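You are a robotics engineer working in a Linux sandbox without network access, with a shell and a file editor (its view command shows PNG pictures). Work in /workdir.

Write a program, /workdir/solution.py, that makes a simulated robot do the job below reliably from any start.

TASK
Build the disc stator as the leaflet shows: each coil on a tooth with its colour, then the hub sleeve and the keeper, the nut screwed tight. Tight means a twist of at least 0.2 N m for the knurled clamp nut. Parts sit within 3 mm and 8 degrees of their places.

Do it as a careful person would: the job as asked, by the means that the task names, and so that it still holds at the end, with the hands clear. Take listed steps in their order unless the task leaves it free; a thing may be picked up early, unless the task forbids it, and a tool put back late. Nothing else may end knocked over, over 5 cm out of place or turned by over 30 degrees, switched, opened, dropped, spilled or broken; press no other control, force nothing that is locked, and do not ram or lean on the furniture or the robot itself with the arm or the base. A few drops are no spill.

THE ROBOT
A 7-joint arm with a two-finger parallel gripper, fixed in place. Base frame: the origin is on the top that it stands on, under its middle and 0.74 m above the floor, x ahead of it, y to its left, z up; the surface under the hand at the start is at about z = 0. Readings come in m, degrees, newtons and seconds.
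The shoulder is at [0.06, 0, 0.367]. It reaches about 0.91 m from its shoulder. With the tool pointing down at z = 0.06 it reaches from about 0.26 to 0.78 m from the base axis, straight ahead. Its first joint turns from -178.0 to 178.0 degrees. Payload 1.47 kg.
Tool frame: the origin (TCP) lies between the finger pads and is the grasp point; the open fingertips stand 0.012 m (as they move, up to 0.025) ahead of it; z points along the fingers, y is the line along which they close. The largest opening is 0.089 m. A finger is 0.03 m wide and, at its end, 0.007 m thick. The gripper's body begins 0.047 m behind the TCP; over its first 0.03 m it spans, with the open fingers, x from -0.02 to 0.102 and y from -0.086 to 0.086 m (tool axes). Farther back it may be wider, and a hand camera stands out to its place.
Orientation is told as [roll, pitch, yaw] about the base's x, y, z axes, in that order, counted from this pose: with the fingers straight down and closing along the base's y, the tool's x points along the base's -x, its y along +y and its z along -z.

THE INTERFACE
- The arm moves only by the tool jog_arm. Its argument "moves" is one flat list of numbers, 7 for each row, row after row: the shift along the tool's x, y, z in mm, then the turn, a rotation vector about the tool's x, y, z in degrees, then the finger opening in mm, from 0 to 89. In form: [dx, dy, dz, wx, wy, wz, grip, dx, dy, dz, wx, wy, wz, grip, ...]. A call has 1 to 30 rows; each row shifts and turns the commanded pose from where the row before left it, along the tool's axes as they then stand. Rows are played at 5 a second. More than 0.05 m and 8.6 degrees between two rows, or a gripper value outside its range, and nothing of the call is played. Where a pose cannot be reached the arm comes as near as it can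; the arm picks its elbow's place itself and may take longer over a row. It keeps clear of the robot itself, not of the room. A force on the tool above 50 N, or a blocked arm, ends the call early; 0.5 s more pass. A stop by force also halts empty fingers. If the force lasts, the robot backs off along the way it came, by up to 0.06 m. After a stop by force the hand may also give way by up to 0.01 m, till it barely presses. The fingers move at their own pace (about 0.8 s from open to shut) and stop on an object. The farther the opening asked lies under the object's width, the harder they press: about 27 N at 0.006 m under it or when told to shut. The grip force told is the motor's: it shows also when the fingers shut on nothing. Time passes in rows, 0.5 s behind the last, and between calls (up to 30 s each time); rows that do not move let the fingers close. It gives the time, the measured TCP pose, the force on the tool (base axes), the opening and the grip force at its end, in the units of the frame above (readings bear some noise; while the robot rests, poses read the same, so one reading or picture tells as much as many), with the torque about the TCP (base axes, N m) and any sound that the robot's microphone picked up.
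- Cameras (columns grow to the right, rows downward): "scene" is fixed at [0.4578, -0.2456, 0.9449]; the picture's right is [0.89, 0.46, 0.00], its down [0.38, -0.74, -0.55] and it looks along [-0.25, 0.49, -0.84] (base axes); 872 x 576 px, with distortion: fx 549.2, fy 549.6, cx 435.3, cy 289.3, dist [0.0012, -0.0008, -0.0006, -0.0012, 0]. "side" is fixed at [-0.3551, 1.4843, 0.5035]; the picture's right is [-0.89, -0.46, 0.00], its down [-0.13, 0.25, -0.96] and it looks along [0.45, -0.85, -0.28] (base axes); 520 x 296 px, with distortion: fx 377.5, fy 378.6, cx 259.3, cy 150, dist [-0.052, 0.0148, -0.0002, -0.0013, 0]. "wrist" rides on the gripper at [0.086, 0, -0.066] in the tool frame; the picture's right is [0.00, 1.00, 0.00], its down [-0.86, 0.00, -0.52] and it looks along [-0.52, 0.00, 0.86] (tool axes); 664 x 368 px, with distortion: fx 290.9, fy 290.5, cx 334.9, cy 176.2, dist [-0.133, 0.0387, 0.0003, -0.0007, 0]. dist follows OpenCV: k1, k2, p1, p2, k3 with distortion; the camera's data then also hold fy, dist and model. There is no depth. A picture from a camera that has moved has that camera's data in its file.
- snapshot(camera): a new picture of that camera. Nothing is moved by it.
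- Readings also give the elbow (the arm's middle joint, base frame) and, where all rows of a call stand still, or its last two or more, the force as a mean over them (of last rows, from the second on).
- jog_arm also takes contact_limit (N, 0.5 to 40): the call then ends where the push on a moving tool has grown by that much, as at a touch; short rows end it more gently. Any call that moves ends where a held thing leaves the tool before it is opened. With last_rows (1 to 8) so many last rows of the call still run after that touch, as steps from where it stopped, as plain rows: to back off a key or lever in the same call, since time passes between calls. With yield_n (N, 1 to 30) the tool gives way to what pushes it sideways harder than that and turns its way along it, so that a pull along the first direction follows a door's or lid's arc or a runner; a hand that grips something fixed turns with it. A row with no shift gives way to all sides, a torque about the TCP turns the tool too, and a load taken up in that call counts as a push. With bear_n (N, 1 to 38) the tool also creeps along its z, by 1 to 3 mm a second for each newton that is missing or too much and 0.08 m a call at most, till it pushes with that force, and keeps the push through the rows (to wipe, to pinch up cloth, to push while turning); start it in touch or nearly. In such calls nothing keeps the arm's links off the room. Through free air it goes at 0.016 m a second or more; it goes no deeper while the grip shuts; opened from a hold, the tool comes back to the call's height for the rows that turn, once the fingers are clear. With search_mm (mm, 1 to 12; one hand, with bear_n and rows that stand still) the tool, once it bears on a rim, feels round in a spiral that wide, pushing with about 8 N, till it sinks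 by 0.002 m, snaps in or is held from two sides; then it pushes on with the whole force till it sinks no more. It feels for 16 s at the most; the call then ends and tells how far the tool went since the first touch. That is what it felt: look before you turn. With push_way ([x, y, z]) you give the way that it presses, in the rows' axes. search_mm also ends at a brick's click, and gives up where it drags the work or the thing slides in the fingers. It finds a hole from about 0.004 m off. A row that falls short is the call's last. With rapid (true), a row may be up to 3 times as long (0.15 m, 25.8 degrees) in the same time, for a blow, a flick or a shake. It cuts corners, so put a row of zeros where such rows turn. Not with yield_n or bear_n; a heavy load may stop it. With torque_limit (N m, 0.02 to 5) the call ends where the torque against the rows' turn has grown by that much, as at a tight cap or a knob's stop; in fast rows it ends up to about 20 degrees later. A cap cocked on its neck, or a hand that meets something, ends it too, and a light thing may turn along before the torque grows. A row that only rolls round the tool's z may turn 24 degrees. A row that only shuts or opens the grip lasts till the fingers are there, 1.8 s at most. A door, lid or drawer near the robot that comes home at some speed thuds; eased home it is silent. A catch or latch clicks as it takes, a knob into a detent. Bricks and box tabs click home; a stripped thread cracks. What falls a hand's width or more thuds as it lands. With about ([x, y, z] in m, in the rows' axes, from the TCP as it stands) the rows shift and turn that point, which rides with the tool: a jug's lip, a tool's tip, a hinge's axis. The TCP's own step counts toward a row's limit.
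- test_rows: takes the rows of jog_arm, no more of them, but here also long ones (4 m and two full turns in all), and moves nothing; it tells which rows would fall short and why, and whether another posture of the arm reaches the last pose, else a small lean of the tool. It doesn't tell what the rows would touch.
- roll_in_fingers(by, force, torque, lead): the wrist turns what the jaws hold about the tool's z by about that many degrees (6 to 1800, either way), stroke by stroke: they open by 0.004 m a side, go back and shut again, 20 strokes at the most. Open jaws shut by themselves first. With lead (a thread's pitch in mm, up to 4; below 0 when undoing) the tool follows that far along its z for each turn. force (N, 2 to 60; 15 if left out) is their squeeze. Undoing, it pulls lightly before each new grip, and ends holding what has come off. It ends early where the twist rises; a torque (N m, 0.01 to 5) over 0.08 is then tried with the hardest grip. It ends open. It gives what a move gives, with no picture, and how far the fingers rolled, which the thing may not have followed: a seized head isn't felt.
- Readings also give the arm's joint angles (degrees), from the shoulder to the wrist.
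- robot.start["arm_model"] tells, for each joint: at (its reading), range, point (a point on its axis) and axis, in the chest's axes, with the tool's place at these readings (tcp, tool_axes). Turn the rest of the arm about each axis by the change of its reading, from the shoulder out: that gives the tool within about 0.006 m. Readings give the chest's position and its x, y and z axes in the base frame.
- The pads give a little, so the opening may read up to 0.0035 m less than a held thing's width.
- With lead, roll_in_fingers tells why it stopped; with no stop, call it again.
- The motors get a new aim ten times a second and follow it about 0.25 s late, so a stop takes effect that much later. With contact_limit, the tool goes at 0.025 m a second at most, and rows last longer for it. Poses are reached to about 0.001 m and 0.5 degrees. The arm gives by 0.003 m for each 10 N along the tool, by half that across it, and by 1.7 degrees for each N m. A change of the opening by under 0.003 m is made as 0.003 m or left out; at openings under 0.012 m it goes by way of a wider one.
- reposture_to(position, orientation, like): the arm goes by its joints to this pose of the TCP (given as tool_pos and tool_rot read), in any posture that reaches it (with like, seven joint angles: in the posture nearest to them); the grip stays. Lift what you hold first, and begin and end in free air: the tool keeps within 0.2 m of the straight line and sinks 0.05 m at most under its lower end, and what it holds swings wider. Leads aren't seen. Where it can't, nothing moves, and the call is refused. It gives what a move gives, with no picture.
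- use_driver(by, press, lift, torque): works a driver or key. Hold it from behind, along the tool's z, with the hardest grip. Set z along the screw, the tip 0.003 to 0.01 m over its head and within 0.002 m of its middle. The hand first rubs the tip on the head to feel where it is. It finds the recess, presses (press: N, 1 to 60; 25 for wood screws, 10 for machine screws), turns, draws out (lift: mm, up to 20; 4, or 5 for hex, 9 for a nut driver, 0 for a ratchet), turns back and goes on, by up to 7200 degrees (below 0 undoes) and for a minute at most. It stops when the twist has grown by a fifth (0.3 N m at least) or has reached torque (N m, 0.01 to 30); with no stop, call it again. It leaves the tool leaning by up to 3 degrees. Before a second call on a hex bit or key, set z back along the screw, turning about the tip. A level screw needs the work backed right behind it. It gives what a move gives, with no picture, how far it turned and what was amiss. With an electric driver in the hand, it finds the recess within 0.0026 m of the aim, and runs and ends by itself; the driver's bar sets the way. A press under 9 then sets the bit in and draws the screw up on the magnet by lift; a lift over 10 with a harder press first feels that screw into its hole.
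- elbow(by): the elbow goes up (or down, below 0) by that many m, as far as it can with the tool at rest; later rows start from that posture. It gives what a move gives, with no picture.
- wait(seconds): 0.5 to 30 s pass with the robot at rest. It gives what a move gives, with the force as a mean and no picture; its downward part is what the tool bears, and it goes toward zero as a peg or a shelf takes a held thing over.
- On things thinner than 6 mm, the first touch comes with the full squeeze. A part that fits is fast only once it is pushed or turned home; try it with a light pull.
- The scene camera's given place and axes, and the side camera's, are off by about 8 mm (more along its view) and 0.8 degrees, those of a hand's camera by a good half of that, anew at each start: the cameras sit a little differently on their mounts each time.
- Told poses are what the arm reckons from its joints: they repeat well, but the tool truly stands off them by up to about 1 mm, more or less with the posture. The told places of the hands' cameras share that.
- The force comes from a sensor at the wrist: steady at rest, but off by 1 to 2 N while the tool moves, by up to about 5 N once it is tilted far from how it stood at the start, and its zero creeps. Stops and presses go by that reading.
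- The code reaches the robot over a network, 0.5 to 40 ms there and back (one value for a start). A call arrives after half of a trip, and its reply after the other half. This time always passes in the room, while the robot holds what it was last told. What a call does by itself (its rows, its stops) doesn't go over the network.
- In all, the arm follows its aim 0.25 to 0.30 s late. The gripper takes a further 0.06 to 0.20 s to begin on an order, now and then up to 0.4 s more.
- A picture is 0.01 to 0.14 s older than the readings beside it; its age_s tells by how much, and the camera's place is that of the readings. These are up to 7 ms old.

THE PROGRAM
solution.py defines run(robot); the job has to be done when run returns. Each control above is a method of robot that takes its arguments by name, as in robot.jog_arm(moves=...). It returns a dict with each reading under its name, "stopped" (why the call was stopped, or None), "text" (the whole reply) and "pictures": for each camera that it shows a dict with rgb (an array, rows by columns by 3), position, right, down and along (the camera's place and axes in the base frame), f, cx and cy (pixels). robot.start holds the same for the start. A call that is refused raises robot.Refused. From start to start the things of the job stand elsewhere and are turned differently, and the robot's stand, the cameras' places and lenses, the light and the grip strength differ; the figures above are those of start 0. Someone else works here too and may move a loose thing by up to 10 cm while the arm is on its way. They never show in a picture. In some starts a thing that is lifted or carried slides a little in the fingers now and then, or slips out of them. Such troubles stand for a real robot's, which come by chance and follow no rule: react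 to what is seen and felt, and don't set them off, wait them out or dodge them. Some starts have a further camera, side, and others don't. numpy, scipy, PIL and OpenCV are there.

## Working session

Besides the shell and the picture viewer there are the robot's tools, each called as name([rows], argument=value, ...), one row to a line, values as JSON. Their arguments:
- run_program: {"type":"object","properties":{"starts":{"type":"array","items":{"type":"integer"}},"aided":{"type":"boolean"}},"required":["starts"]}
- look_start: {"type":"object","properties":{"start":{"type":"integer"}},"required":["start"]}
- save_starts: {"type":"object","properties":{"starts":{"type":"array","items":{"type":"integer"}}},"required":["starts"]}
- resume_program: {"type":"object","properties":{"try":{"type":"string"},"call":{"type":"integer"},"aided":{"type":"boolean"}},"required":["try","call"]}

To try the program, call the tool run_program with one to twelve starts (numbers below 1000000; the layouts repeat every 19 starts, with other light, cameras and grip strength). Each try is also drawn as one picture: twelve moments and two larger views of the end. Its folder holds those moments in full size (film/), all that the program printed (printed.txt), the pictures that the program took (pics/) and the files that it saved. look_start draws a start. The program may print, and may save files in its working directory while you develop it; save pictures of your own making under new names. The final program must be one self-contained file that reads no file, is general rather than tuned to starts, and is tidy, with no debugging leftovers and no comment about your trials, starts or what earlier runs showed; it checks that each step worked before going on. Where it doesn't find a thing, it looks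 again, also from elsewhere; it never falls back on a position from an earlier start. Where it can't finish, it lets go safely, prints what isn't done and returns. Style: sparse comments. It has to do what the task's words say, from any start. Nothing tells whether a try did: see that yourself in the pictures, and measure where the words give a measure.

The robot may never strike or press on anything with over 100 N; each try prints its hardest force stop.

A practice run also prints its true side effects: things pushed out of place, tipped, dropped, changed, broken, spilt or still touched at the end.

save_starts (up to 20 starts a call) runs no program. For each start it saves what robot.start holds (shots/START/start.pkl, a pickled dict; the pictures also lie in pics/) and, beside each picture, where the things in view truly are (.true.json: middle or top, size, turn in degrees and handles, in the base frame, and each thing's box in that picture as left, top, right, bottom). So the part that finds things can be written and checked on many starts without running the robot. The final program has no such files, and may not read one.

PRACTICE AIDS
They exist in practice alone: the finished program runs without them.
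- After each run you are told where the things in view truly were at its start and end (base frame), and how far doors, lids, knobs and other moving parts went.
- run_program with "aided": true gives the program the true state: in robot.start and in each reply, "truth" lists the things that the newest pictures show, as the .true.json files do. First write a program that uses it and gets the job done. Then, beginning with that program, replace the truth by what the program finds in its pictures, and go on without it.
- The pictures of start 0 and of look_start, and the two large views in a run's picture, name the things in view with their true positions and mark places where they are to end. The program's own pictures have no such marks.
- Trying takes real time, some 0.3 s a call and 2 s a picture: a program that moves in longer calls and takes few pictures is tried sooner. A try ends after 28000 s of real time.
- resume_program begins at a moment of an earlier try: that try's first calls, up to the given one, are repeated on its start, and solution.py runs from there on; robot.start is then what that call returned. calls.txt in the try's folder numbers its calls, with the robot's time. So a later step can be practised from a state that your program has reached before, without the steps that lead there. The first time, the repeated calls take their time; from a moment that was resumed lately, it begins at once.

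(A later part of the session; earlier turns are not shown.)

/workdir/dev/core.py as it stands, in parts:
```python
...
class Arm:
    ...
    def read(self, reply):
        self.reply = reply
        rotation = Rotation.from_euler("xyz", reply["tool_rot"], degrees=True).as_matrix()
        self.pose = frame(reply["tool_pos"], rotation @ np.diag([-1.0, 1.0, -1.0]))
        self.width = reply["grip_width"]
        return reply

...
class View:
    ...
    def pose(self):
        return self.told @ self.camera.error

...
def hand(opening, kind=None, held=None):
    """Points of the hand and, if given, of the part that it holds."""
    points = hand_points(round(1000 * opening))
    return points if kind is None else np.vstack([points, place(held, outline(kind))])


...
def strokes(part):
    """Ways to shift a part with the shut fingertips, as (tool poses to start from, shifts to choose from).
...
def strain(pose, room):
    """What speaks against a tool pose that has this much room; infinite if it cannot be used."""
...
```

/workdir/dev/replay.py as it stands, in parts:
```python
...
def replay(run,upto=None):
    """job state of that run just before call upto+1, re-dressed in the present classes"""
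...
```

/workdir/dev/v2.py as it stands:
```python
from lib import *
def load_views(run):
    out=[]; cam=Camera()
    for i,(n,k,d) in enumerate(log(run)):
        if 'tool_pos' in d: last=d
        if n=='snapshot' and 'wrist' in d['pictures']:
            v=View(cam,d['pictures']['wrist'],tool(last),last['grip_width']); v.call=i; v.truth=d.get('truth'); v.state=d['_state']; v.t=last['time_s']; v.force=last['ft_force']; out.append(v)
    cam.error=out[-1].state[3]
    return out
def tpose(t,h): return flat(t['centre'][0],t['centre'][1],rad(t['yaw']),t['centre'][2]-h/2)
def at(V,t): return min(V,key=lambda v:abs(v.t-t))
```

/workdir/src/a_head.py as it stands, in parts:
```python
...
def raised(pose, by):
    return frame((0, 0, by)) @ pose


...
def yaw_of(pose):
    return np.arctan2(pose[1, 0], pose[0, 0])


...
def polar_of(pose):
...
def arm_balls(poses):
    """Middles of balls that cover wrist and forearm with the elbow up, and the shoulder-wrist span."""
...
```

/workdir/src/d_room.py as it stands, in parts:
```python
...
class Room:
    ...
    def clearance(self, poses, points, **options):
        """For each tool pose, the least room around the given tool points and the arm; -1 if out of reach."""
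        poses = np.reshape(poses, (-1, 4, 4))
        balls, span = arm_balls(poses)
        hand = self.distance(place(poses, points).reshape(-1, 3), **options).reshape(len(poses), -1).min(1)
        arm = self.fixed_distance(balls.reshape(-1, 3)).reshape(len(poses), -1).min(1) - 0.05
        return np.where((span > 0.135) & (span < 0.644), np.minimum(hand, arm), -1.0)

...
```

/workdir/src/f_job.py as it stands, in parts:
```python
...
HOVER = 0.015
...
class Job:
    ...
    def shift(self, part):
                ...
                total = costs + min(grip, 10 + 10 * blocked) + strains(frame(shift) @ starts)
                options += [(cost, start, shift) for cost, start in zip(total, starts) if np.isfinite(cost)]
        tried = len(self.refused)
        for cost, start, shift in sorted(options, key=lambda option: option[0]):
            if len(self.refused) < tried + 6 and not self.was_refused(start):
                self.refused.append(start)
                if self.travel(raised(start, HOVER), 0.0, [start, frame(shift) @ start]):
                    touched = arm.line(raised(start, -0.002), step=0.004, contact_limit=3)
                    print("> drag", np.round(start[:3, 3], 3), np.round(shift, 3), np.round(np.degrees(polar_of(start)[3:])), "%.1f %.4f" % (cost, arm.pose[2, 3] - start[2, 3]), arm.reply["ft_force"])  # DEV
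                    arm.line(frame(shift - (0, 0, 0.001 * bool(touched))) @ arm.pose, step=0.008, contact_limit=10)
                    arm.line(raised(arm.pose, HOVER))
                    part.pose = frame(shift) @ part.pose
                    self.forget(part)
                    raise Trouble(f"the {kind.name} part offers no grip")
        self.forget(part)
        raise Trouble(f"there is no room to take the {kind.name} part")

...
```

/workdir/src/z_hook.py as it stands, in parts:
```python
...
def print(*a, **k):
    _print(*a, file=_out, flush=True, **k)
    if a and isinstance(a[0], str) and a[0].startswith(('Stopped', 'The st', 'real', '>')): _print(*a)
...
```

run_program(starts=[147,165,148,154,143,1007,1008,1010,1012], aided=true)

```text
start 147: the program ran to its end; ended at 281 s after 201 calls; force stops 1, the hardest at 50 N; side effects: none; picture: runs/023_start147/film.png
truly, at the start (base frame, m): toothed stator disc middle [0.446, -0.26, 0.029], turned 163.0 degrees; red coil middle [0.241, -0.281, 0.01], turned -166.0 degrees; yellow coil middle [0.6, -0.145, 0.01], turned -151.0 degrees; blue coil middle [0.484, -0.104, 0.01], turned 4.0 degrees; red coil middle [0.632, -0.336, 0.01], turned 68.0 degrees; yellow coil middle [0.178, -0.174, 0.01], turned -48.0 degrees; blue coil middle [0.704, -0.23, 0.01], turned -8.0 degrees; red coil middle [0.214, -0.037, 0.01], turned 123.0 degrees; yellow coil middle [0.162, 0.071, 0.01], turned 32.0 degrees; blue coil middle [0.685, -0.016, 0.01], turned 47.0 degrees; hub sleeve middle [0.85, -0.107, 0.01], turned -168.0 degrees; coil keeper middle [0.036, -0.183, 0.009], turned -134.0 degrees; knurled clamp nut middle [0.794, -0.228, 0.008], turned -169.0 degrees; leaflet middle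 [0.423, 0.127, 0.133], turned -2.0 degrees
truly, at the end (base frame, m): toothed stator disc middle [0.445, -0.259, 0.029], turned 163.0 degrees; red coil middle [0.387, -0.272, 0.022], turned -167.0 degrees; yellow coil middle [0.409, -0.307, 0.022], turned -127.0 degrees; blue coil middle [0.484, -0.104, 0.01], turned 4.0 degrees; red coil middle [0.462, -0.203, 0.022], turned 72.0 degrees; yellow coil middle [0.503, -0.267, 0.022], turned -7.0 degrees; blue coil middle [0.704, -0.23, 0.01], turned -8.0 degrees; red coil middle [0.485, -0.302, 0.022], turned -47.0 degrees; yellow coil middle [0.162, 0.071, 0.01], turned 32.0 degrees; blue coil middle [0.685, -0.016, 0.01], turned 47.0 degrees; hub sleeve middle [0.85, -0.107, 0.01], turned -168.0 degrees; coil keeper middle [0.036, -0.183, 0.009], turned -134.0 degrees; knurled clamp nut middle [0.794, -0.228, 0.008], turned -169.0 degrees
Stopped: there is no room to take the yellow part. Not done: 1 x yellow, 3 x blue, 1 x sleeve, 1 x keeper, 1 x nut, tightening the nut.
real 226 s, cpu 51 s

start 165: the program ran to its end; ended at 583 s after 477 calls; force stops 0; side effects: none; picture: runs/023_start165/film.png
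truly, at the start (base frame, m): toothed stator disc middle [0.231, 0.184, 0.029], turned 179.0 degrees; red coil middle [-0.131, 0.229, 0.01], turned -74.0 degrees; yellow coil middle [0.466, 0.413, 0.01], turned 76.0 degrees; blue coil middle [0.092, 0.263, 0.01], turned 68.0 degrees; red coil middle [0.485, 0.082, 0.01], turned 117.0 degrees; yellow coil middle [0.223, 0.37, 0.01], turned -19.0 degrees; blue coil middle [0.377, 0.092, 0.01], turned 176.0 degrees; red coil middle [-0.002, 0.319, 0.01], turned -111.0 degrees; yellow coil middle [0.127, 0.407, 0.01], turned -91.0 degrees; blue coil middle [0.386, 0.251, 0.01], turned -104.0 degrees; hub sleeve middle [0.535, 0.485, 0.01], turned 17.0 degrees; coil keeper middle [0.019, 0.417, 0.009], turned 175.0 degrees; knurled clamp nut middle [0.373, 0.39, 0.008], turned 155.0 degrees
truly, at the end (base frame, m): toothed stator disc middle [0.23, 0.181, 0.029], turned 179.0 degrees; red coil middle [0.178, 0.152, 0.022], turned -151.0 degrees; yellow coil middle [0.193, 0.227, 0.022], turned 129.0 degrees; blue coil middle [0.172, 0.192, 0.022], turned 169.0 degrees; red coil middle [0.231, 0.24, 0.022], turned 89.0 degrees; yellow coil middle [0.288, 0.191, 0.022], turned 10.0 degrees; blue coil middle [0.25, 0.125, 0.022], turned -70.0 degrees; red coil middle [0.281, 0.152, 0.022], turned -30.0 degrees; yellow coil middle [0.209, 0.126, 0.022], turned -111.0 degrees; blue coil middle [0.268, 0.226, 0.022], turned 50.0 degrees; hub sleeve middle [0.535, 0.485, 0.01], turned 17.0 degrees; coil keeper middle [0.019, 0.417, 0.009], turned 175.0 degrees; knurled clamp nut middle [0.373, 0.39, 0.008], turned 155.0 degrees; leaflet middle [0.239, 0.6, 0.133], turned 5.0 degrees
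Stopped: the blue part slipped out of the fingers. Not done: 1 x blue, 1 x sleeve, 1 x keeper, 1 x nut, tightening the nut.
real 500 s, cpu 33 s

start 148: the program ran to its end; ended at 512 s after 380 calls; force stops 0; side effects: none; picture: runs/023_start148/film.png
truly, at the start (base frame, m): toothed stator disc middle [0.35, 0.085, 0.029], turned -67.0 degrees; red coil middle [0.156, 0.123, 0.01], turned 35.0 degrees; yellow coil middle [0.602, 0.176, 0.01], turned 55.0 degrees; blue coil middle [0.203, 0.365, 0.01], turned 150.0 degrees; red coil middle [0.571, 0.262, 0.01], turned -36.0 degrees; yellow coil middle [0.236, 0.264, 0.01], turned -115.0 degrees; blue coil middle [0.694, 0.059, 0.01], turned -178.0 degrees; red coil middle [-0.127, 0.281, 0.01], turned 51.0 degrees; yellow coil middle [0.107, 0.37, 0.01], turned -160.0 degrees; blue coil middle [0.369, 0.251, 0.01], turned 113.0 degrees; hub sleeve middle [0.742, 0.147, 0.01], turned -66.0 degrees; coil keeper middle [0.057, 0.248, 0.009], turned -32.0 degrees; knurled clamp nut middle [0.408, 0.37, 0.008], turned -5.0 degrees; leaflet middle [0.268, 0.536, 0.133], turned 3.0 degrees
truly, at the end (base frame, m): toothed stator disc middle [0.351, 0.083, 0.029], turned -67.0 degrees; red coil middle [0.359, 0.142, 0.022], turned 83.0 degrees; yellow coil middle [0.32, 0.132, 0.022], turned 123.0 degrees; blue coil middle [0.394, 0.122, 0.022], turned 42.0 degrees; red coil middle [0.398, 0.048, 0.022], turned -37.0 degrees; yellow coil middle [0.324, 0.03, 0.022], turned -117.0 degrees; blue coil middle [0.364, 0.025, 0.022], turned -78.0 degrees; red coil middle [0.297, 0.06, 0.022], turned -157.0 degrees; yellow coil middle [0.41, 0.085, 0.022], turned 3.0 degrees; blue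 coil middle [0.294, 0.1, 0.022], turned 162.0 degrees; hub sleeve middle [0.351, 0.083, 0.022], turned -59.0 degrees; coil keeper middle [0.351, 0.083, 0.041], turned -105.0 degrees; knurled clamp nut middle [0.351, 0.083, 0.058], turned 104.0 degrees
The stator is built and the nut is tight.
real 480 s, cpu 21 s

start 154: the program ran to its end; ended at 613 s after 406 calls; force stops 0; side effects: none; picture: runs/023_start154/film.png
truly, at the start (base frame, m): toothed stator disc middle [0.3, 0.259, 0.029], turned 11.0 degrees; red coil middle [-0.118, 0.459, 0.01], turned 51.0 degrees; yellow coil middle [0.57, 0.319, 0.01], turned 8.0 degrees; blue coil middle [0.001, 0.515, 0.01], turned -34.0 degrees; red coil middle [0.759, 0.335, 0.01], turned -111.0 degrees; yellow coil middle [0.202, 0.419, 0.01], turned 14.0 degrees; blue coil middle [0.589, 0.396, 0.01], turned 84.0 degrees; red coil middle [0.098, 0.235, 0.01], turned 31.0 degrees; yellow coil middle [0.084, 0.346, 0.01], turned 35.0 degrees; blue coil middle [0.447, 0.288, 0.01], turned -79.0 degrees; hub sleeve middle [0.664, 0.205, 0.01], turned 169.0 degrees; coil keeper middle [-0.065, 0.286, 0.009], turned 21.0 degrees; knurled clamp nut middle [0.474, 0.171, 0.008], turned 127.0 degrees
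truly, at the end (base frame, m): toothed stator disc middle [0.297, 0.253, 0.029], turned 3.0 degrees; red coil middle [0.3, 0.194, 0.022], turned -87.0 degrees; yellow coil middle [0.24, 0.24, 0.022], turned -167.0 degrees; blue coil middle [0.262, 0.206, 0.022], turned -127.0 degrees; red coil middle [0.346, 0.284, 0.022], turned 33.0 degrees; yellow coil middle [0.314, 0.309, 0.022], turned 73.0 degrees; blue coil middle [0.275, 0.307, 0.022], turned 113.0 degrees; red coil middle [0.245, 0.28, 0.022], turned 152.0 degrees; yellow coil middle [0.337, 0.21, 0.022], turned -47.0 degrees; blue coil middle [0.355, 0.246, 0.022], turned -7.0 degrees; hub sleeve middle [0.297, 0.252, 0.022], turned -167.0 degrees; coil keeper middle [0.297, 0.253, 0.041], turned -62.0 degrees; knurled clamp nut middle [0.297, 0.253, 0.058], turned -81.0 degrees; leaflet middle [0.279, 0.584, 0.133], turned 4.0 degrees
The stator is built and the nut is tight.
real 671 s, cpu 26 s

start 143: the program ran to its end; ended at 626 s after 393 calls; force stops 0; side effects: none; picture: runs/023_start143/film.png
truly, at the start (base frame, m): toothed stator disc middle [0.159, -0.212, 0.029], turned 166.0 degrees; red coil middle [0.16, 0.067, 0.01], turned 9.0 degrees; yellow coil middle [0.477, -0.364, 0.01], turned 172.0 degrees; blue coil middle [0.223, 0.411, 0.01], turned -132.0 degrees; red coil middle [0.353, -0.222, 0.01], turned -65.0 degrees; yellow coil middle [0.208, 0.162, 0.01], turned -77.0 degrees; blue coil middle [0.253, -0.389, 0.01], turned -60.0 degrees; red coil middle [0.381, 0.299, 0.01], turned -60.0 degrees; yellow coil middle [0.434, 0.196, 0.01], turned 57.0 degrees; blue coil middle [0.373, 0.061, 0.01], turned -164.0 degrees; hub sleeve middle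 [0.327, -0.364, 0.01], turned -145.0 degrees; coil keeper middle [0.142, 0.268, 0.009], turned -55.0 degrees; knurled clamp nut middle [0.168, -0.48, 0.008], turned -72.0 degrees
truly, at the end (base frame, m): toothed stator disc middle [0.159, -0.208, 0.029], turned 166.0 degrees; red coil middle [0.172, -0.152, 0.022], turned 76.0 degrees; yellow coil middle [0.126, -0.258, 0.022], turned -123.0 degrees; blue coil middle [0.105, -0.184, 0.022], turned 157.0 degrees; red coil middle [0.102, -0.225, 0.022], turned -164.0 degrees; yellow coil middle [0.133, -0.155, 0.022], turned 117.0 degrees; blue coil middle [0.165, -0.267, 0.022], turned -83.0 degrees; red coil middle [0.201, -0.249, 0.022], turned -44.0 degrees; yellow coil middle [0.218, -0.212, 0.022], turned -4.0 degrees; blue coil middle [0.206, -0.174, 0.022], turned 36.0 degrees; hub sleeve middle [0.159, -0.209, 0.022], turned -163.0 degrees; coil keeper middle [0.158, -0.208, 0.041], turned 178.0 degrees; knurled clamp nut middle [0.159, -0.208, 0.058], turned 56.0 degrees
The stator is built and the nut is tight.
real 591 s, cpu 21 s

start 1007: the program ran to its end; ended at 1345 s after 1025 calls; force stops 0; side effects: none; picture: runs/023_start1007/film.png
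truly, at the start (base frame, m): toothed stator disc middle [0.246, 0.348, 0.029], turned -87.0 degrees; red coil middle [0.39, 0.321, 0.01], turned 77.0 degrees; yellow coil middle [0.205, 0.095, 0.01], turned -10.0 degrees; blue coil middle [0.349, 0.689, 0.01], turned -115.0 degrees; red coil middle [0.413, -0.057, 0.01], turned 116.0 degrees; yellow coil middle [0.397, 0.43, 0.01], turned -74.0 degrees; blue coil middle [0.301, -0.082, 0.01], turned 164.0 degrees; red coil middle [0.477, 0.669, 0.01], turned 13.0 degrees; yellow coil middle [0.2, 0.56, 0.01], turned 26.0 degrees; blue coil middle [0.089, 0.255, 0.01], turned 131.0 degrees; hub sleeve middle [0.43, 0.033, 0.01], turned -113.0 degrees; coil keeper middle [0.383, 0.562, 0.009], turned -57.0 degrees; knurled clamp nut middle [0.287, 0.217, 0.008], turned 84.0 degrees
truly, at the end (base frame, m): toothed stator disc middle [0.246, 0.347, 0.029], turned -87.0 degrees; red coil middle [0.277, 0.297, 0.022], turned -57.0 degrees; yellow coil middle [0.232, 0.405, 0.022], turned 102.0 degrees; blue coil middle [0.3, 0.37, 0.022], turned 22.0 degrees; red coil middle [0.187, 0.345, 0.022], turned -178.0 degrees; yellow coil middle [0.302, 0.329, 0.022], turned -17.0 degrees; blue coil middle [0.199, 0.383, 0.022], turned 142.0 degrees; red coil middle [0.273, 0.4, 0.022], turned 62.0 degrees; yellow coil middle [0.202, 0.307, 0.022], turned -137.0 degrees; blue coil middle [0.238, 0.289, 0.022], turned -98.0 degrees; hub sleeve middle [0.246, 0.348, 0.022], turned -38.0 degrees; coil keeper middle [0.246, 0.348, 0.042], turned -45.0 degrees; knurled clamp nut middle [0.281, 0.328, 0.044], turned 87.0 degrees; leaflet middle [0.578, 0.27, 0.133], turned -90.0 degrees
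> DROP red r 0.060 [] 69.7
> DROP blue r 0.069 [] 285.6
> DROP blue r 0.069 [] 327.1
> DROP sleeve r 0.000 [] 365.0
> fallen sleeve 0.97 [0.266 0.337 0.022] 2 385.8
> fallen sleeve 0.96 [0.267 0.334 0.021] 1 428.6
> fallen sleeve 0.92 [0.264 0.335 0.021] 1 470.5
> fallen sleeve 0.88 [0.267 0.332 0.021] 1 512.0
> DROP sleeve r 0.035 [] 549.8
> DROP keeper r 0.000 [([0.269, 0.389, 0.045], 0)] 579.2
> fallen keeper 0.75 [0.269 0.388 0.045] 1 599.9
> DROP keeper r 0.027 [([0.265, 0.392, 0.045], 0)] 635.9
> fallen keeper 0.76 [0.265 0.391 0.045] 0 656.7
> DROP nut r 0.001 [([0.261, 0.318, 0.044], 1)] 711.7
> fallen nut 0.47 [0.26  0.317 0.045] 4 732.0
> fallen nut 0.48 [0.26  0.317 0.045] 4 749.3
> fallen nut 0.48 [0.26  0.318 0.045] 3 947.9
> fallen nut 0.49 [0.26  0.317 0.045] 3 972.0
> fallen nut 0.49 [0.26  0.317 0.045] 4 989.3
> fallen nut 0.49 [0.26  0.318 0.045] 5 1006.5
> fallen nut 0.52 [0.26  0.318 0.045] 3 1024.0
> DROP nut r 0.002 [([0.281, 0.328, 0.044], 1)] 1054.4
> fallen nut 0.49 [0.281 0.327 0.044] 2 1076.1
> fallen nut 0.48 [0.281 0.327 0.044] 3 1093.7
> fallen nut 0.49 [0.281 0.327 0.044] 3 1111.2
> fallen nut 0.48 [0.281 0.327 0.044] 5 1306.4
> fallen nut 0.48 [0.281 0.327 0.045] 1 1323.3
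> fallen nut 0.48 [0.281 0.327 0.044] 4 1340.4
Stopped: a nut part is nowhere to be seen. Not done: 1 x nut, tightening the nut.
real 1172 s, cpu 198 s

start 1008: the program crashed; ended at 297 s after 285 calls; force stops 0; side effects: ds hub on the floor; picture: runs/023_start1008/film.png
truly, at the start (base frame, m): toothed stator disc middle [0.405, 0.155, 0.029], turned -99.0 degrees; red coil middle [0.171, 0.256, 0.01], turned 71.0 degrees; yellow coil middle [0.715, 0.375, 0.01], turned -23.0 degrees; blue coil middle [0.316, 0.364, 0.01], turned -171.0 degrees; red coil middle [0.405, 0.369, 0.01], turned -151.0 degrees; yellow coil middle [0.254, 0.218, 0.01], turned 174.0 degrees; blue coil middle [0.689, 0.15, 0.01], turned -88.0 degrees; red coil middle [0.097, 0.357, 0.01], turned 166.0 degrees; yellow coil middle [0.029, 0.46, 0.01], turned 100.0 degrees; blue coil middle [0.593, 0.257, 0.01], turned -151.0 degrees; hub sleeve middle [0.523, 0.442, 0.01], turned 60.0 degrees; coil keeper middle [-0.072, 0.247, 0.009], turned -23.0 degrees; knurled clamp nut middle [0.548, 0.34, 0.008], turned -28.0 degrees; leaflet middle [0.358, 0.599, 0.133], turned 3.0 degrees
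truly, at the end (base frame, m): toothed stator disc middle [0.405, 0.155, 0.029], turned -99.0 degrees; red coil middle [0.441, 0.202, 0.022], turned 51.0 degrees; yellow coil middle [0.457, 0.127, 0.022], turned -29.0 degrees; blue coil middle [0.366, 0.199, 0.022], turned 131.0 degrees; red coil middle [0.426, 0.101, 0.022], turned -69.0 degrees; yellow coil middle [0.404, 0.215, 0.022], turned 91.0 degrees; blue coil middle [0.386, 0.1, 0.022], turned -109.0 degrees; red coil middle [0.347, 0.165, 0.022], turned 171.0 degrees; yellow coil middle [0.355, 0.125, 0.022], turned -149.0 degrees; blue coil middle [0.463, 0.167, 0.022], turned 11.0 degrees; hub sleeve middle [0.983, -0.27, -0.726], turned 16.0 degrees; coil keeper middle [-0.072, 0.247, 0.009], turned -23.0 degrees; knurled clamp nut middle [0.548, 0.34, 0.008], turned -28.0 degrees
> DROP blue r 0.059 [] 224.7
> DROP sleeve r 0.035 [] 256.7
> DROP sleeve r 0.037 [([0.443, -0.124, 0.003], 66)] 276.4
real 216 s, cpu 22 s
Traceback (most recent call last):
  File "solution.py", line 1848, in run
    try: _run(_Recorder(robot))
         ~~~~^^^^^^^^^^^^^^^^^^
  File "solution.py", line 1779, in run
    job.build()
    ~~~~~~~~~^^
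  File "solution.py", line 1754, in build
    self.persist(lambda: self.add(kind), self.recover, 10)
    ~~~~~~~~~~~~^^^^^^^^^^^^^^^^^^^^^^^^^^^^^^^^^^^^^^^^^^
  File "solution.py", line 1727, in persist
    return step()
  File "solution.py", line 1754, in <lambda>
    self.persist(lambda: self.add(kind), self.recover, 10)
                         ~~~~~~~~^^^^^^
  File "solution.py", line 1743, in add
    self.search(kind)
    ~~~~~~~~~~~^^^^^^
  File "solution.py", line 1307, in search
    self.find_fallen(kind, views, spot, 0.2, 3)
    ~~~~~~~~~~~~~~~~^^^^^^^^^^^^^^^^^^^^^^^^^^^
  File "solution.py", line 1330, in find_fallen
    close = Evidence(views, kind, self.room)
  File "solution.py", line 723, in __init__
    cv2.fillConvexPoly(mask, cv2.convexHull(pixels[pixels[:, 0] > -999].astype(np.int32)), 0.0)
    ~~~~~~~~~~~~~~~~~~^^^^^^^^^^^^^^^^^^^^^^^^^^^^^^^^^^^^^^^^^^^^^^^^^^^^^^^^^^^^^^^^^^^^^^^^^
cv2.error: OpenCV(4.12.0) /io/opencv/modules/imgproc/src/drawing.cpp:2404: error: (-215:Assertion failed) points.checkVector(2, CV_32S) >= 0 in function 'fillConvexPoly'

start 1010: the program crashed; ended at 415 s after 351 calls; force stops 0; side effects: none; picture: runs/023_start1010/film.png
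truly, at the start (base frame, m): toothed stator disc middle [0.518, -0.156, 0.029], turned -43.0 degrees; red coil middle [0.52, 0.023, 0.01], turned -141.0 degrees; yellow coil middle [0.602, -0.291, 0.01], turned -121.0 degrees; blue coil middle [0.392, 0.033, 0.01], turned 144.0 degrees; red coil middle [0.731, -0.289, 0.01], turned 26.0 degrees; yellow coil middle [0.37, 0.137, 0.01], turned -19.0 degrees; blue coil middle [0.6, -0.446, 0.01], turned 78.0 degrees; red coil middle [0.409, 0.224, 0.01], turned 61.0 degrees; yellow coil middle [0.443, 0.103, 0.01], turned -71.0 degrees; blue coil middle [0.669, -0.041, 0.01], turned 43.0 degrees; hub sleeve middle [0.745, -0.119, 0.01], turned 88.0 degrees; coil keeper middle [0.25, 0.071, 0.009], turned -32.0 degrees; knurled clamp nut middle [0.648, -0.201, 0.008], turned -153.0 degrees; leaflet middle [0.748, 0.094, 0.133], turned -45.0 degrees
truly, at the end (base frame, m): toothed stator disc middle [0.518, -0.156, 0.029], turned -43.0 degrees; red coil middle [0.478, -0.2, 0.022], turned -133.0 degrees; yellow coil middle [0.515, -0.215, 0.022], turned -93.0 degrees; blue coil middle [0.459, -0.163, 0.022], turned -173.0 degrees; red coil middle [0.576, -0.17, 0.022], turned -13.0 degrees; yellow coil middle [0.57, -0.13, 0.022], turned 28.0 degrees; blue coil middle [0.553, -0.204, 0.022], turned -54.0 degrees; red coil middle [0.501, -0.1, 0.022], turned 107.0 degrees; yellow coil middle [0.468, -0.124, 0.022], turned 147.0 degrees; blue coil middle [0.542, -0.102, 0.022], turned 67.0 degrees; hub sleeve middle [0.542, -0.155, 0.026], turned 102.0 degrees; coil keeper middle [0.25, 0.071, 0.009], turned -32.0 degrees; knurled clamp nut middle [0.648, -0.201, 0.008], turned -153.0 degrees; leaflet middle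 [0.748, 0.094, 0.133], turned -45.0 degrees
> DROP sleeve r 0.001 [([0.539, -0.153, 0.026], 90)] 222.9
> fallen sleeve 0.85 [ 0.541 -0.155  0.028] 82 243.0
> drag [ 0.546 -0.161  0.065] [0.08 0.   0.  ] [-3. 22. -4.] 18.7 0.0028 [-0.4, -0.3, 0.0]
> fallen sleeve 0.84 [ 0.542 -0.156  0.031] 79 279.6
> drag [ 0.546 -0.163  0.068] [ 0.04  -0.069  0.   ] [ 12.  20. -10.] 18.5 -0.0004 [0.1, -0.7, 0.3]
> fallen sleeve 0.82 [ 0.543 -0.157  0.027] 79 316.4
> drag [ 0.547 -0.165  0.064] [ 0.077 -0.021  0.   ] [ 56.  -4. -22.] 18.9 0.0031 [0.5, 0.3, 0.5]
> fallen sleeve 0.89 [ 0.544 -0.157  0.027] 80 350.3
> drag [ 0.544 -0.163  0.064] [ 0.077 -0.021  0.   ] [ 71.  -4. -22.] 18.9 0.0040 [-0.8, 0.1, 0.3]
> fallen sleeve 0.91 [ 0.544 -0.157  0.026] 80 383.0
> drag [ 0.544 -0.164  0.064] [ 0.077 -0.021  0.   ] [ 86. -15. -17.] 18.9 0.0037 [-0.4, -0.2, 0.7]
real 337 s, cpu 66 s
Traceback (most recent call last):
  File "solution.py", line 1848, in run
    try: _run(_Recorder(robot))
         ~~~~^^^^^^^^^^^^^^^^^^
  File "solution.py", line 1779, in run
    job.build()
    ~~~~~~~~~^^
  File "solution.py", line 1754, in build
    self.persist(lambda: self.add(kind), self.recover, 10)
    ~~~~~~~~~~~~^^^^^^^^^^^^^^^^^^^^^^^^^^^^^^^^^^^^^^^^^^
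  File "solution.py", line 1727, in persist
    return step()
  File "solution.py", line 1754, in <lambda>
    self.persist(lambda: self.add(kind), self.recover, 10)
                         ~~~~~~~~^^^^^^
  File "solution.py", line 1743, in add
    self.search(kind)
    ~~~~~~~~~~~^^^^^^
  File "solution.py", line 1307, in search
    self.find_fallen(kind, views, spot, 0.2, 3)
    ~~~~~~~~~~~~~~~~^^^^^^^^^^^^^^^^^^^^^^^^^^^
  File "solution.py", line 1330, in find_fallen
    close = Evidence(views, kind, self.room)
  File "solution.py", line 723, in __init__
    cv2.fillConvexPoly(mask, cv2.convexHull(pixels[pixels[:, 0] > -999].astype(np.int32)), 0.0)
    ~~~~~~~~~~~~~~~~~~^^^^^^^^^^^^^^^^^^^^^^^^^^^^^^^^^^^^^^^^^^^^^^^^^^^^^^^^^^^^^^^^^^^^^^^^^
cv2.error: OpenCV(4.12.0) /io/opencv/modules/imgproc/src/drawing.cpp:2404: error: (-215:Assertion failed) points.checkVector(2, CV_32S) >= 0 in function 'fillConvexPoly'

start 1012: the program crashed; ended at 301 s after 301 calls; force stops 0; side effects: none; picture: runs/023_start1012/film.png
truly, at the start (base frame, m): toothed stator disc middle [0.311, 0.007, 0.029], turned -45.0 degrees; red coil middle [0.37, 0.148, 0.01], turned -169.0 degrees; yellow coil middle [0.583, -0.276, 0.01], turned -59.0 degrees; blue coil middle [0.014, 0.336, 0.01], turned 40.0 degrees; red coil middle [0.55, -0.106, 0.01], turned 34.0 degrees; yellow coil middle [0.444, -0.053, 0.01], turned 18.0 degrees; blue coil middle [0.519, 0.002, 0.01], turned -39.0 degrees; red coil middle [0.203, 0.307, 0.01], turned -84.0 degrees; yellow coil middle [0.31, 0.208, 0.01], turned 102.0 degrees; blue coil middle [0.439, -0.198, 0.01], turned 8.0 degrees; hub sleeve middle [0.586, -0.174, 0.01], turned -64.0 degrees; coil keeper middle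 [0.189, 0.162, 0.009], turned -93.0 degrees; knurled clamp nut middle [0.541, -0.206, 0.008], turned 25.0 degrees
truly, at the end (base frame, m): toothed stator disc middle [0.311, 0.007, 0.029], turned -45.0 degrees; red coil middle [0.368, -0.008, 0.022], turned -17.0 degrees; yellow coil middle [0.306, -0.051, 0.022], turned -95.0 degrees; blue coil middle [0.346, -0.041, 0.022], turned -55.0 degrees; red coil middle [0.296, 0.064, 0.022], turned 105.0 degrees; yellow coil middle [0.263, 0.041, 0.022], turned 145.0 degrees; blue coil middle [0.252, 0.002, 0.022], turned -175.0 degrees; red coil middle [0.269, -0.035, 0.022], turned -135.0 degrees; yellow coil middle [0.365, 0.032, 0.022], turned 25.0 degrees; blue coil middle [0.336, 0.06, 0.022], turned 65.0 degrees; hub sleeve middle [0.332, 0.008, 0.022], turned -56.0 degrees; coil keeper middle [0.189, 0.162, 0.009], turned -93.0 degrees; knurled clamp nut middle [0.541, -0.206, 0.008], turned 25.0 degrees; leaflet middle [0.478, 0.287, 0.133], turned -54.0 degrees
> DROP sleeve r 0.001 [] 277.2
real 236 s, cpu 27 s
Traceback (most recent call last):
  File "solution.py", line 1848, in run
    try: _run(_Recorder(robot))
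         ~~~~^^^^^^^^^^^^^^^^^^
  File "solution.py", line 1779, in run
    job.build()
    ~~~~~~~~~^^
  File "solution.py", line 1754, in build
    self.persist(lambda: self.add(kind), self.recover, 10)
    ~~~~~~~~~~~~^^^^^^^^^^^^^^^^^^^^^^^^^^^^^^^^^^^^^^^^^^
  File "solution.py", line 1727, in persist
    return step()
  File "solution.py", line 1754, in <lambda>
    self.persist(lambda: self.add(kind), self.recover, 10)
                         ~~~~~~~~^^^^^^
  File "solution.py", line 1743, in add
    self.search(kind)
    ~~~~~~~~~~~^^^^^^
  File "solution.py", line 1307, in search
    self.find_fallen(kind, views, spot, 0.2, 3)
    ~~~~~~~~~~~~~~~~^^^^^^^^^^^^^^^^^^^^^^^^^^^
  File "solution.py", line 1330, in find_fallen
    close = Evidence(views, kind, self.room)
  File "solution.py", line 723, in __init__
    cv2.fillConvexPoly(mask, cv2.convexHull(pixels[pixels[:, 0] > -999].astype(np.int32)), 0.0)
    ~~~~~~~~~~~~~~~~~~^^^^^^^^^^^^^^^^^^^^^^^^^^^^^^^^^^^^^^^^^^^^^^^^^^^^^^^^^^^^^^^^^^^^^^^^^
cv2.error: OpenCV(4.12.0) /io/opencv/modules/imgproc/src/drawing.cpp:2404: error: (-215:Assertion failed) points.checkVector(2, CV_32S) >= 0 in function 'fillConvexPoly'
```

```bash
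cd /workdir/runs; tail -12 023_start147/dev.txt | cut -c1-200; echo; grep -n "TROUBLE\|pick" 023_start165/dev.txt | cut -c1-150 | tail -42; tail -8 023_start165/dev.txt | cut -c1-200
```

```text
  search yellow [0.16 0.07 0.02] 0
  TROUBLE there is no room to take the yellow part 256.6
  search yellow [0.16 0.07 0.02] 0
  TROUBLE there is no room to take the yellow part 261.2
  search yellow [0.16 0.07 0.02] 0
  TROUBLE there is no room to take the yellow part 265.8
  search yellow [0.16 0.07 0.02] 0
  TROUBLE there is no room to take the yellow part 270.6
  search yellow [0.16 0.07 0.02] 0
  TROUBLE there is no room to take the yellow part 275.3
Stopped: there is no room to take the yellow part. Not done: 1 x yellow, 3 x blue, 1 x sleeve, 1 x keeper, 1 x nut, tightening the nut.
real 226 s, cpu 51 s

6: pick red [0.483 0.083] 0/0.0 w 0.042 J7 -42.0 t 70.1
12: pick red [-0.004  0.32 ] 0/0.0 w 0.042 J7 167.4 t 110.8
18: pick red [-0.129  0.228] 16/1.3 w 0.0465 J7 51.8 t 143.6
21: pick red [-0.142  0.319] 16/1.3 w 0.0465 J7 55.1 t 168.4
26: pick yellow [0.222 0.369] 0/0.0 w 0.042 J7 18.7 t 193.5
30: pick yellow [0.464 0.414] 0/0.0 w 0.042 J7 64.3 t 209.9
34: pick yellow [0.125 0.407] 16/0.6 w 0.042 J7 65.6 t 228.3
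39: pick blue [0.384 0.252] 0/0.0 w 0.042 J7 68.9 t 263.9
44: pick blue [0.377 0.094] 0/0.0 w 0.042 J7 114.6 t 290.6
45:  TROUBLE the blue part slipped out of the fingers 293.2
47: pick blue [0.356 0.086] 0/0.0 w 0.042 J7 106.6 t 299.2
51: pick blue [0.092 0.262] 8/1.0 w 0.0465 J7 -0.4 t 317.9
53:  TROUBLE the disc was not where it had been 327.4
55: pick blue [0.28 0.34] 8/1.0 w 0.0465 J7 -29.1 t 347.8
57:  TROUBLE the disc was not where it had been 357.5
59: pick blue [0.28 0.34] 8/1.0 w 0.0465 J7 -28.6 t 378.4
61:  TROUBLE the disc was not where it had been 387.6
63: pick blue [0.279 0.34 ] 8/1.0 w 0.0465 J7 -30.8 t 408.1
65:  TROUBLE the disc was not where it had been 417.6
67: pick blue [0.28  0.339] 8/1.0 w 0.0465 J7 -28.9 t 437.7
69:  TROUBLE the disc was not where it had been 447.2
71: pick blue [0.28 0.34] 8/1.0 w 0.0465 J7 -28.8 t 467.2
73:  TROUBLE the disc was not where it had been 476.7
75: pick blue [0.28  0.341] 8/1.0 w 0.0465 J7 -29.0 t 497.1
77:  TROUBLE the disc was not where it had been 506.5
79: pick blue [0.28 0.34] 8/1.0 w 0.0465 J7 -30.9 t 526.5
81:  TROUBLE the disc was not where it had been 534.0
82:  held q 0.84[ 0.3  0.9  0.3 -0.1  0.2 -0.1] pick blue [0.28  0.339] 8/1.0 w 0.0465 J7 6.1 t 546.2
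84:  TROUBLE the disc was not where it had been 554.8
86: pick blue [0.279 0.344] 8/1.0 w 0.0465 J7 118.0 t 576.1
87:  TROUBLE the blue part slipped out of the fingers 582.5
  held q 0.84[ 0.3  0.9  0.3 -0.1  0.2 -0.1] pick blue [0.28  0.339] 8/1.0 w 0.0465 J7 6.1 t 546.2
  held q 0.54/0.53[ 0.2 -0.5  0.1 -0.1  0.1 -0.1] disc q 0.00 [0. 0. 0. 0.]
  TROUBLE the disc was not where it had been 554.8
  held q 0.90[ 1.1  0.7  0.2 -0.1  0.1  0.3]  straighten [ 48. -36.   7. 140.   4.  76.  -4.]
 pick blue [0.279 0.344] 8/1.0 w 0.0465 J7 118.0 t 576.1
  TROUBLE the blue part slipped out of the fingers 582.5
Stopped: the blue part slipped out of the fingers. Not done: 1 x blue, 1 x sleeve, 1 x keeper, 1 x nut, tightening the nut.
real 500 s, cpu 33 s
```

```bash
cd /workdir/runs; awk '/DROP sleeve/{f=1} f' 023_start1007/dev.txt | grep -v "search\|rough" | head -24 | cut -c1-160; for s in 148 154 143; do echo $s; grep "TROUBLE\|straighten\|short\|no route" 023_start$s/dev.txt | cut -c1-140; done
```

```text
> DROP sleeve r 0.000 [] 365.0
  TROUBLE the sleeve part slipped out of the fingers 365.0
> fallen sleeve 0.97 [0.266 0.337 0.022] 2 385.8
 pick sleeve [0.266 0.337] 35/2.7 w 0.0107 J7 -31.0 t 403.6
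  TROUBLE the fingers did not close properly on the sleeve part 406.1
> fallen sleeve 0.96 [0.267 0.334 0.021] 1 428.6
 pick sleeve [0.267 0.334] 48/2.9 w 0.026 J7 -24.8 t 446.7
  TROUBLE the sleeve part slipped out of the fingers 447.6
> fallen sleeve 0.92 [0.264 0.335 0.021] 1 470.5
 pick sleeve [0.264 0.335] 48/2.9 w 0.0265 J7 -27.6 t 488.5
  TROUBLE the sleeve part slipped out of the fingers 489.4
> fallen sleeve 0.88 [0.267 0.332 0.021] 1 512.0
 pick sleeve [0.267 0.331] 48/2.9 w 0.0273 J7 -29.3 t 530.0
  held q 0.35/0.38[ 0.1 -0.   2.1 -0.1 -0.1  0.1] pick sleeve [0.398 0.298] 0/0.0 w 0.0275 J7 -17.4 t 545.0
> DROP sleeve r 0.035 [] 549.8
  TROUBLE the sleeve part slipped out of the fingers 549.8
 pick sleeve [0.434 0.319] 0/0.0 w 0.0275 J7 -27.4 t 556.6
  held q 1.00[ 0.1  0.3  0.6 -0.5  0.2  0.1] disc q 1.00 [ 0.1 -0.4  0.2  0. ]
  in h 0.5 [-0.4  0.2] [0.2, -0.7, -0.3] True
  seated q 0.90 [-0.1  0.4  0.8 -1.3  1.  -0. ]
 pick keeper [0.382 0.561] 0/0.0 w 0.034 J7 -5.2 t 572.5
> DROP keeper r 0.000 [([0.269, 0.389, 0.045], 0)] 579.2
  TROUBLE the keeper part slipped out of the fingers 579.2
> fallen keeper 0.75 [0.269 0.388 0.045] 1 599.9
148
  straighten [ 26. -36.  -8. 140.  -5.  76.   5.]
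  straighten [ 63. -36. -10. 140.  -6.  76.   6.]
  straighten [ 87. -36.   2. 140.   1.  76.  -1.]
  straighten [ 81. -36.   1. 140.   1.  76.  -1.]
  straighten [ 30. -36.   7. 140.   4.  76.  -5.]
  straighten [ 87. -35.   2. 140.   1.  76.  -1.]
  TROUBLE the keeper part has gone 287.0
  TROUBLE the keeper part has gone 295.2
  TROUBLE the keeper part has gone 303.6
154
  short row 1 (row 1: the arm would meet the robot's body; short by 0.141 m and 29.0 degrees; another posture of the a
  short row 1, 2 (row 1: the arm would meet the robot's body; short by 0.134 m and 23.0 degrees; another posture of th
  short row 1 (row 1: the arm would meet the robot's body; short by 0.198 m and 42.0 degrees; another posture of the a
  short row 1, 2 (row 1: the arm would meet the robot's body; short by 0.134 m and 23.0 degrees; another posture of th
  short row 1 (row 1: the arm would meet the robot's body; short by 0.141 m and 29.0 degrees; another posture of the a
  straighten [-29. -36.   7. 140.   4.  76.  -4.]
  straighten [ 37. -35.  -5. 140.  -3.  76.   4.]
  TROUBLE the red part slipped out of the fingers 94.0
  TROUBLE the blue part slipped out of the fingers 295.5
143
  straighten [-56. -36.  -6. 140.  -4.  76.   4.]
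  straighten [-41. -35.   4. 140.   2.  76.  -2.]
  straighten [ 37. -36.   4. 139.   3.  76.  -3.]
  TROUBLE the red part slipped out of the fingers 134.7
  straighten [-32. -36.  -7. 140.  -4.  76.   4.]
  straighten [ 36. -36.  -6. 140.  -4.  76.   4.]
  straighten [ 53. -36.  -4. 140.  -2.  76.   3.]
  straighten [-56. -36.  -6. 140.  -4.  76.   4.]
  TROUBLE the blue part slipped out of the fingers 295.0
  straighten [ 20. -36.  -6. 140.  -4.  76.   4.]
  straighten [ 73. -35.  -4. 140.  -2.  75.   2.]
  straighten [-47. -36.  -6. 140.  -3.  76.   3.]
  straighten [ 80. -36.  -5. 140.  -3.  76.   3.]
  straighten [-75. -35.  -2. 140.  -1.  76.   1.]
```

```bash
cd /workdir/dev; grep -n "held\|disc q" ../runs/023_start165/dev.txt | sed -n '9,12p' | cut -c1-150; grep -v "search" ../runs/023_start147/dev.txt | sed -n '14,40p' | cut -c1-170; cat > x3.py <<'E'
from v2 import *
A=load_views('023_start165'); ims=[]
B=[v for v in A if v.state[0]=='blue' and 318<v.t<328]
ims+= [B[0].rgb, B[-1].rgb]
A=load_views('023_start148'); B=[v for v in A if 280<v.t<288]; print([round(v.t) for v in B]); ims+=[B[-1].rgb,at(A,295).rgb]
cv2.imwrite('/workdir/v/a.png',np.clip(np.vstack([np.hstack(ims[:2]),np.hstack(ims[2:])])*1.3,0,255).astype(np.uint8)[...,::-1])
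E
python3 x3.py
```

```text
48:  held q 0.69[-0.5  0.7  0.2 -0.3 -0.  -0.5] disc q 1.00 [-0.6  1.3 -0.1 -0. ]
52:  held q 0.47/0.33[-0.5 -0.8  0.   0.   0.1  0.4] disc q 0.00 [0. 0. 0. 0.]
54:  held q 0.82[ 0.5  1.1 -0.1 -0.1  0.  -0.2]  straighten [ 48. -36.   7. 140.   4.  76.  -4.]
56:  held q 0.54/0.53[ 0.9 -0.5 -0.1  0.1 -0.3  0.1] disc q 0.00 [0. 0. 0. 0.]
  in h 16.7 [-0.   0.3] [-0.3, 0.1, 0.6] False
  seated q 0.97 [-0.3 -0.1  1.4 -1.   0.3 -0. ]
  straighten [-18. -36.   7. 139.   4.  76.  -4.]
 pick red [ 0.213 -0.036] 16/1.3 w 0.0464 J7 12.6 t 146.5
  held q 0.95[-0.5  0.2  0.   0.   0.2  0.5] pick red [ 0.362 -0.119] 0/0.0 w 0.0421 J7 96.6 t 161.5
  held q 0.88[ 0.2 -0.4 -0.1 -0.3  0.3  0.2] disc q 0.99 [-1.   0.5  0.2 -0.1]
  in h 0.4 [-0.3  0.2] [-1.4, 0.2, 2.7] False
  seated q 0.75 [-0.   0.6  0.4 -0.4  0.4 -0.3]
 pick yellow [ 0.6   -0.144] 0/0.0 w 0.0421 J7 57.4 t 184.6
  held q 0.75[ 0.2  0.6 -0.1 -0.   0.1 -0.7] disc q 1.00 [ 0.8 -0.2  0.3  0. ]
  in h 0.3 [ 0.2 -0.2] [-0.3, 1.1, 0.5] True
  seated q 0.88 [ 0.4  0.4  0.5 -0.1 -0.   0.3]
 pick yellow [ 0.178 -0.173] 0/0.7 w 0.0464 J7 25.3 t 201.4
  held q 0.82[ 0.2 -0.3  0.4  0.2  0.1 -0.4] disc q 1.00 [-1.   0.3  0.2 -0. ]
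  in h 20.6 [-0.4 -0.1] [-0.8, 0.1, -0.2] True
  felt h 15.2 [-0.8, 7.3, 6.4]  228.0
  seated q 0.81 [-0.8 -1.3  1.8  0.4 -0.7 -0.3]
  TROUBLE there is no room to take the yellow part 230.6
  TROUBLE there is no room to take the yellow part 238.1
  TROUBLE there is no room to take the yellow part 242.8
  TROUBLE there is no room to take the yellow part 247.4
  TROUBLE there is no room to take the yellow part 252.1
  TROUBLE there is no room to take the yellow part 256.6
  TROUBLE there is no room to take the yellow part 261.2
  TROUBLE there is no room to take the yellow part 265.8
  TROUBLE there is no room to take the yellow part 270.6
  TROUBLE there is no room to take the yellow part 275.3
[283, 286]
```

View /workdir/v/a.png

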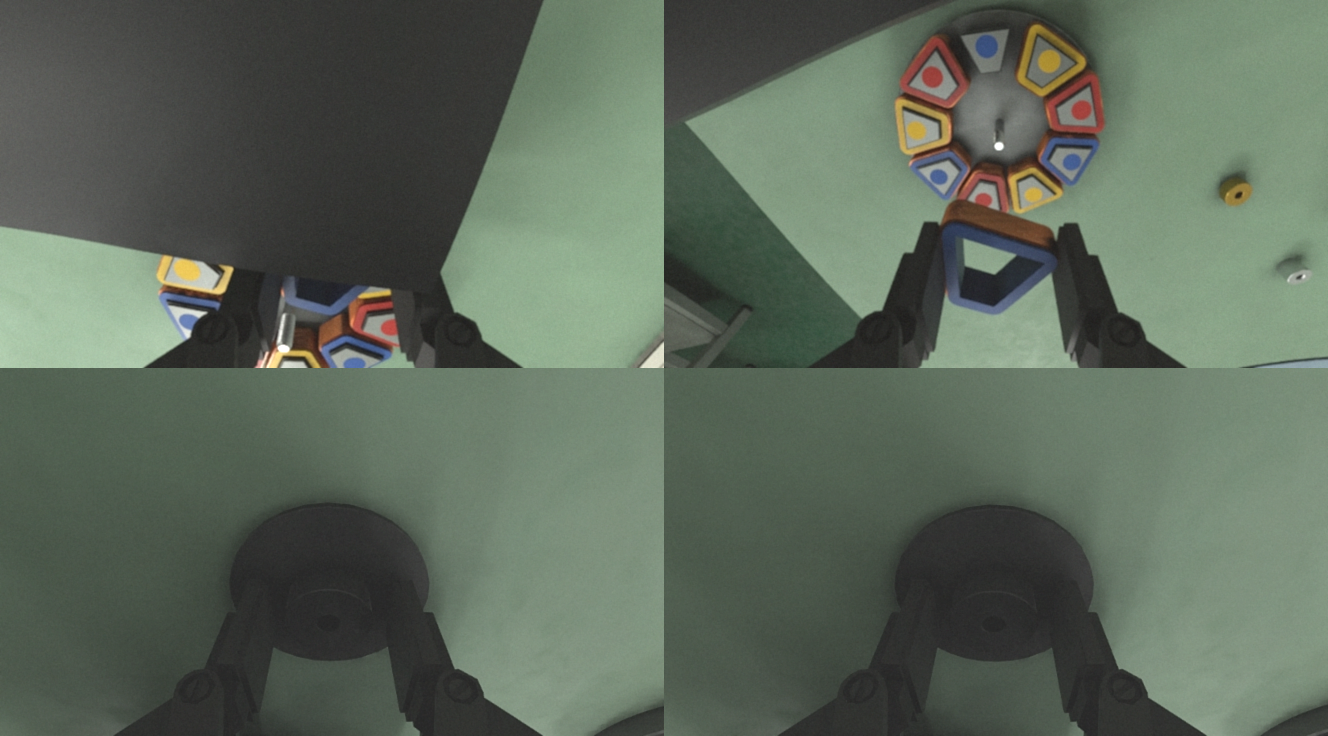

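```bash
cd /workdir/dev; cat > x4.py <<'E'
from replay import *
np.set_printoptions(suppress=True,linewidth=170)
L=log('023_start147')
for i,(n,k,d) in enumerate(L):
    if d.get('stopped') and 'contact' not in d['stopped'] and 'touch' not in d['stopped']: print(i,n,{a:b for a,b in k.items() if a!='moves'},len(k.get('moves',[]))//7,d['time_s'],d['tool_pos'],d['ft_force'],d['stopped'][:200])
i=[i for i,(n,k,d) in enumerate(L) if d.get('time_s',0)>232][0]
job=replay('023_start147',i); room=job.room
part=[p for p in room.parts if p.kind.name=='yellow'][0]; print(part.pose[:3,3],np.degrees(yaw_of(part.pose)), room.leaflet[:2,3], np.degrees(yaw_of(room.leaflet)))
for starts,shifts in strokes(part):
    fr=np.minimum(*[room.clearance(raised(starts,by),hand(0.0),disc='fine',skip=part) for by in (0,HOVER)])
    o=np.argsort(-fr)[:5]
    for j in o: print(round(fr[j],4),np.round(np.degrees(polar_of(starts[j])[3:])),arm_balls(starts[j][None])[1], strain(starts[j],fr[j]))
import pickle; pickle.dump((room.free,room.table,room.leaflet,room.disc),open('/tmp/r147.pkl','wb'))
E
python3 x4.py; cat w8.py | head -30
```

```text
3 reposture_to {'position': [0.3586, -0.0226, 0.3797], 'orientation': [0, 0, 175.67173302301637], 'like': [-4.328266976983613, -30.0, 0.0, 130.0, 0.0, 80.0, 0.0]} 0 5.0 [0.2862, 0.0526, 0.4116] [-0.2, 0.3, 0.2] the force on the tool passed its limit at 50 N (the readings are from after the stop); the commanded pose is now the measured one
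4 reposture_to {'position': [0.3586, -0.0226, 0.3797], 'orientation': [0, 0, 175.67173302301637], 'like': [-30.064133488491805, 6.5, 61.9, 129.2, -20.5, 108.65, -30.7]} 0 5.9 [0.2855, 0.0525, 0.4115] [-0.4, 0.5, -0.1] the arm was blocked (hand on something outside); the commanded pose is now the measured one
5 reposture_to {'position': [0.3586, -0.0226, 0.3797], 'orientation': [0, 0, 175.67173302301637], 'like': [-4.328266976983613, -30.0, 0.0, 130.0, 0.0, 80.0, 0.0]} 0 6.8 [0.285, 0.0524, 0.412] [-0.8, 0.5, 0.5] the arm was blocked (hand on something outside); the commanded pose is now the measured one
6 reposture_to {'position': [0.3586, -0.0226, 0.3797], 'orientation': [0, 0, 175.67173302301637], 'like': [-43.08206674424591, 24.599999999999998, 93.0, 128.72500000000002, -30.450000000000003, 122.97500000000001, -45.675]} 0 8.6 [0.2847, 0.0409, 0.412] [-0.4, 0.1, 0.2] the arm was blocked (hand on something outside); the commanded pose is now the measured one
7 reposture_to {'position': [0.3586, -0.0226, 0.3797], 'orientation': [0, 0, 175.67173302301637], 'like': [-31.114133488491806, 7.5, 62.7, 129.9, -20.7, 109.15, -30.2]} 0 10.4 [0.2845, 0.0361, 0.4059] [-0.3, 0.3, 0.1] the arm was blocked (hand on something outside); the commanded pose is now the measured one
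8 reposture_to {'position': [0.3586, -0.0226, 0.3797], 'orientation': [0, 0, 175.67173302301637], 'like': [-4.328266976983613, -30.000000000000007, 0.0, 130.0, 0.0, 80.0, 0.0]} 0 12.4 [0.2802, 0.0258, 0.3934] [-0.6, 0.3, -0.1] the arm was blocked (hand on something outside); the commanded pose is now the measured one
42 jog_arm {'contact_limit': 5} 8 57.9 [0.4653, -0.203, 0.066] [-0.2, -0.1, -0.8] stopped in row 4: the force on the tool changed by as much as was asked; the commanded pose now lies on the row's line, as far along as the tool got
113 jog_arm {'contact_limit': 4} 4 151.9 [0.3601, -0.115, 0.0326] [-0.1, -0.3, 0.2] stopped in row 4: the force on the tool changed by as much as was asked; the commanded pose now lies on the row's line, as far along as the tool got
150 jog_arm {'contact_limit': 5} 8 193.6 [0.4117, -0.3061, 0.0442] [-0.3, 1.1, 0.5] stopped in row 8: the force on the tool changed by as much as was asked; the commanded pose now lies on the row's line, as far along as the tool got
169 jog_arm {'contact_limit': 5} 3 210.6 [0.5123, -0.2637, 0.064] [-0.8, 0.1, -0.2] stopped in row 3: the force on the tool changed by as much as was asked; the commanded pose now lies on the row's line, as far along as the tool got
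from replay import *
import time
job=replay('019_start109'); room=job.room
job.look_at=lambda *a:None
def trav(g,o,then,insist=0): print(np.round(polar_of(then[0])*[57.3,1,1,57.3,57.3,57.3],2),np.round(then[0][:3,3],3),np.round(then[1][:3,3],3),room.clearance([g,*then],hand(0.0),disc='fine',skip=[p for p in room.parts if p.kind.name=='yellow'][0]).round(3),arm_balls(np.array(then))[1].round(3)); return False
job.travel=trav
np.set_printoptions(suppress=True,linewidth=170)
t=time.time(); pass
try: job.fit_part(KINDS[1])
except Trouble as e: print(e)
print(time.time()-t)Traceback (most recent call last):
  File "/workdir/dev/x4.py", line 8, in <module>
    part=[p for p in room.parts if p.kind.name=='yellow'][0]; print(part.pose[:3,3],np.degrees(yaw_of(part.pose)), room.leaflet[:2,3], np.degrees(yaw_of(room.leaflet)))
         ~~~~~~~~~~~~~~~~~~~~~~~~~~~~~~~~~~~~~~~~~~~~~~~~^^^
IndexError: list index out of range
```

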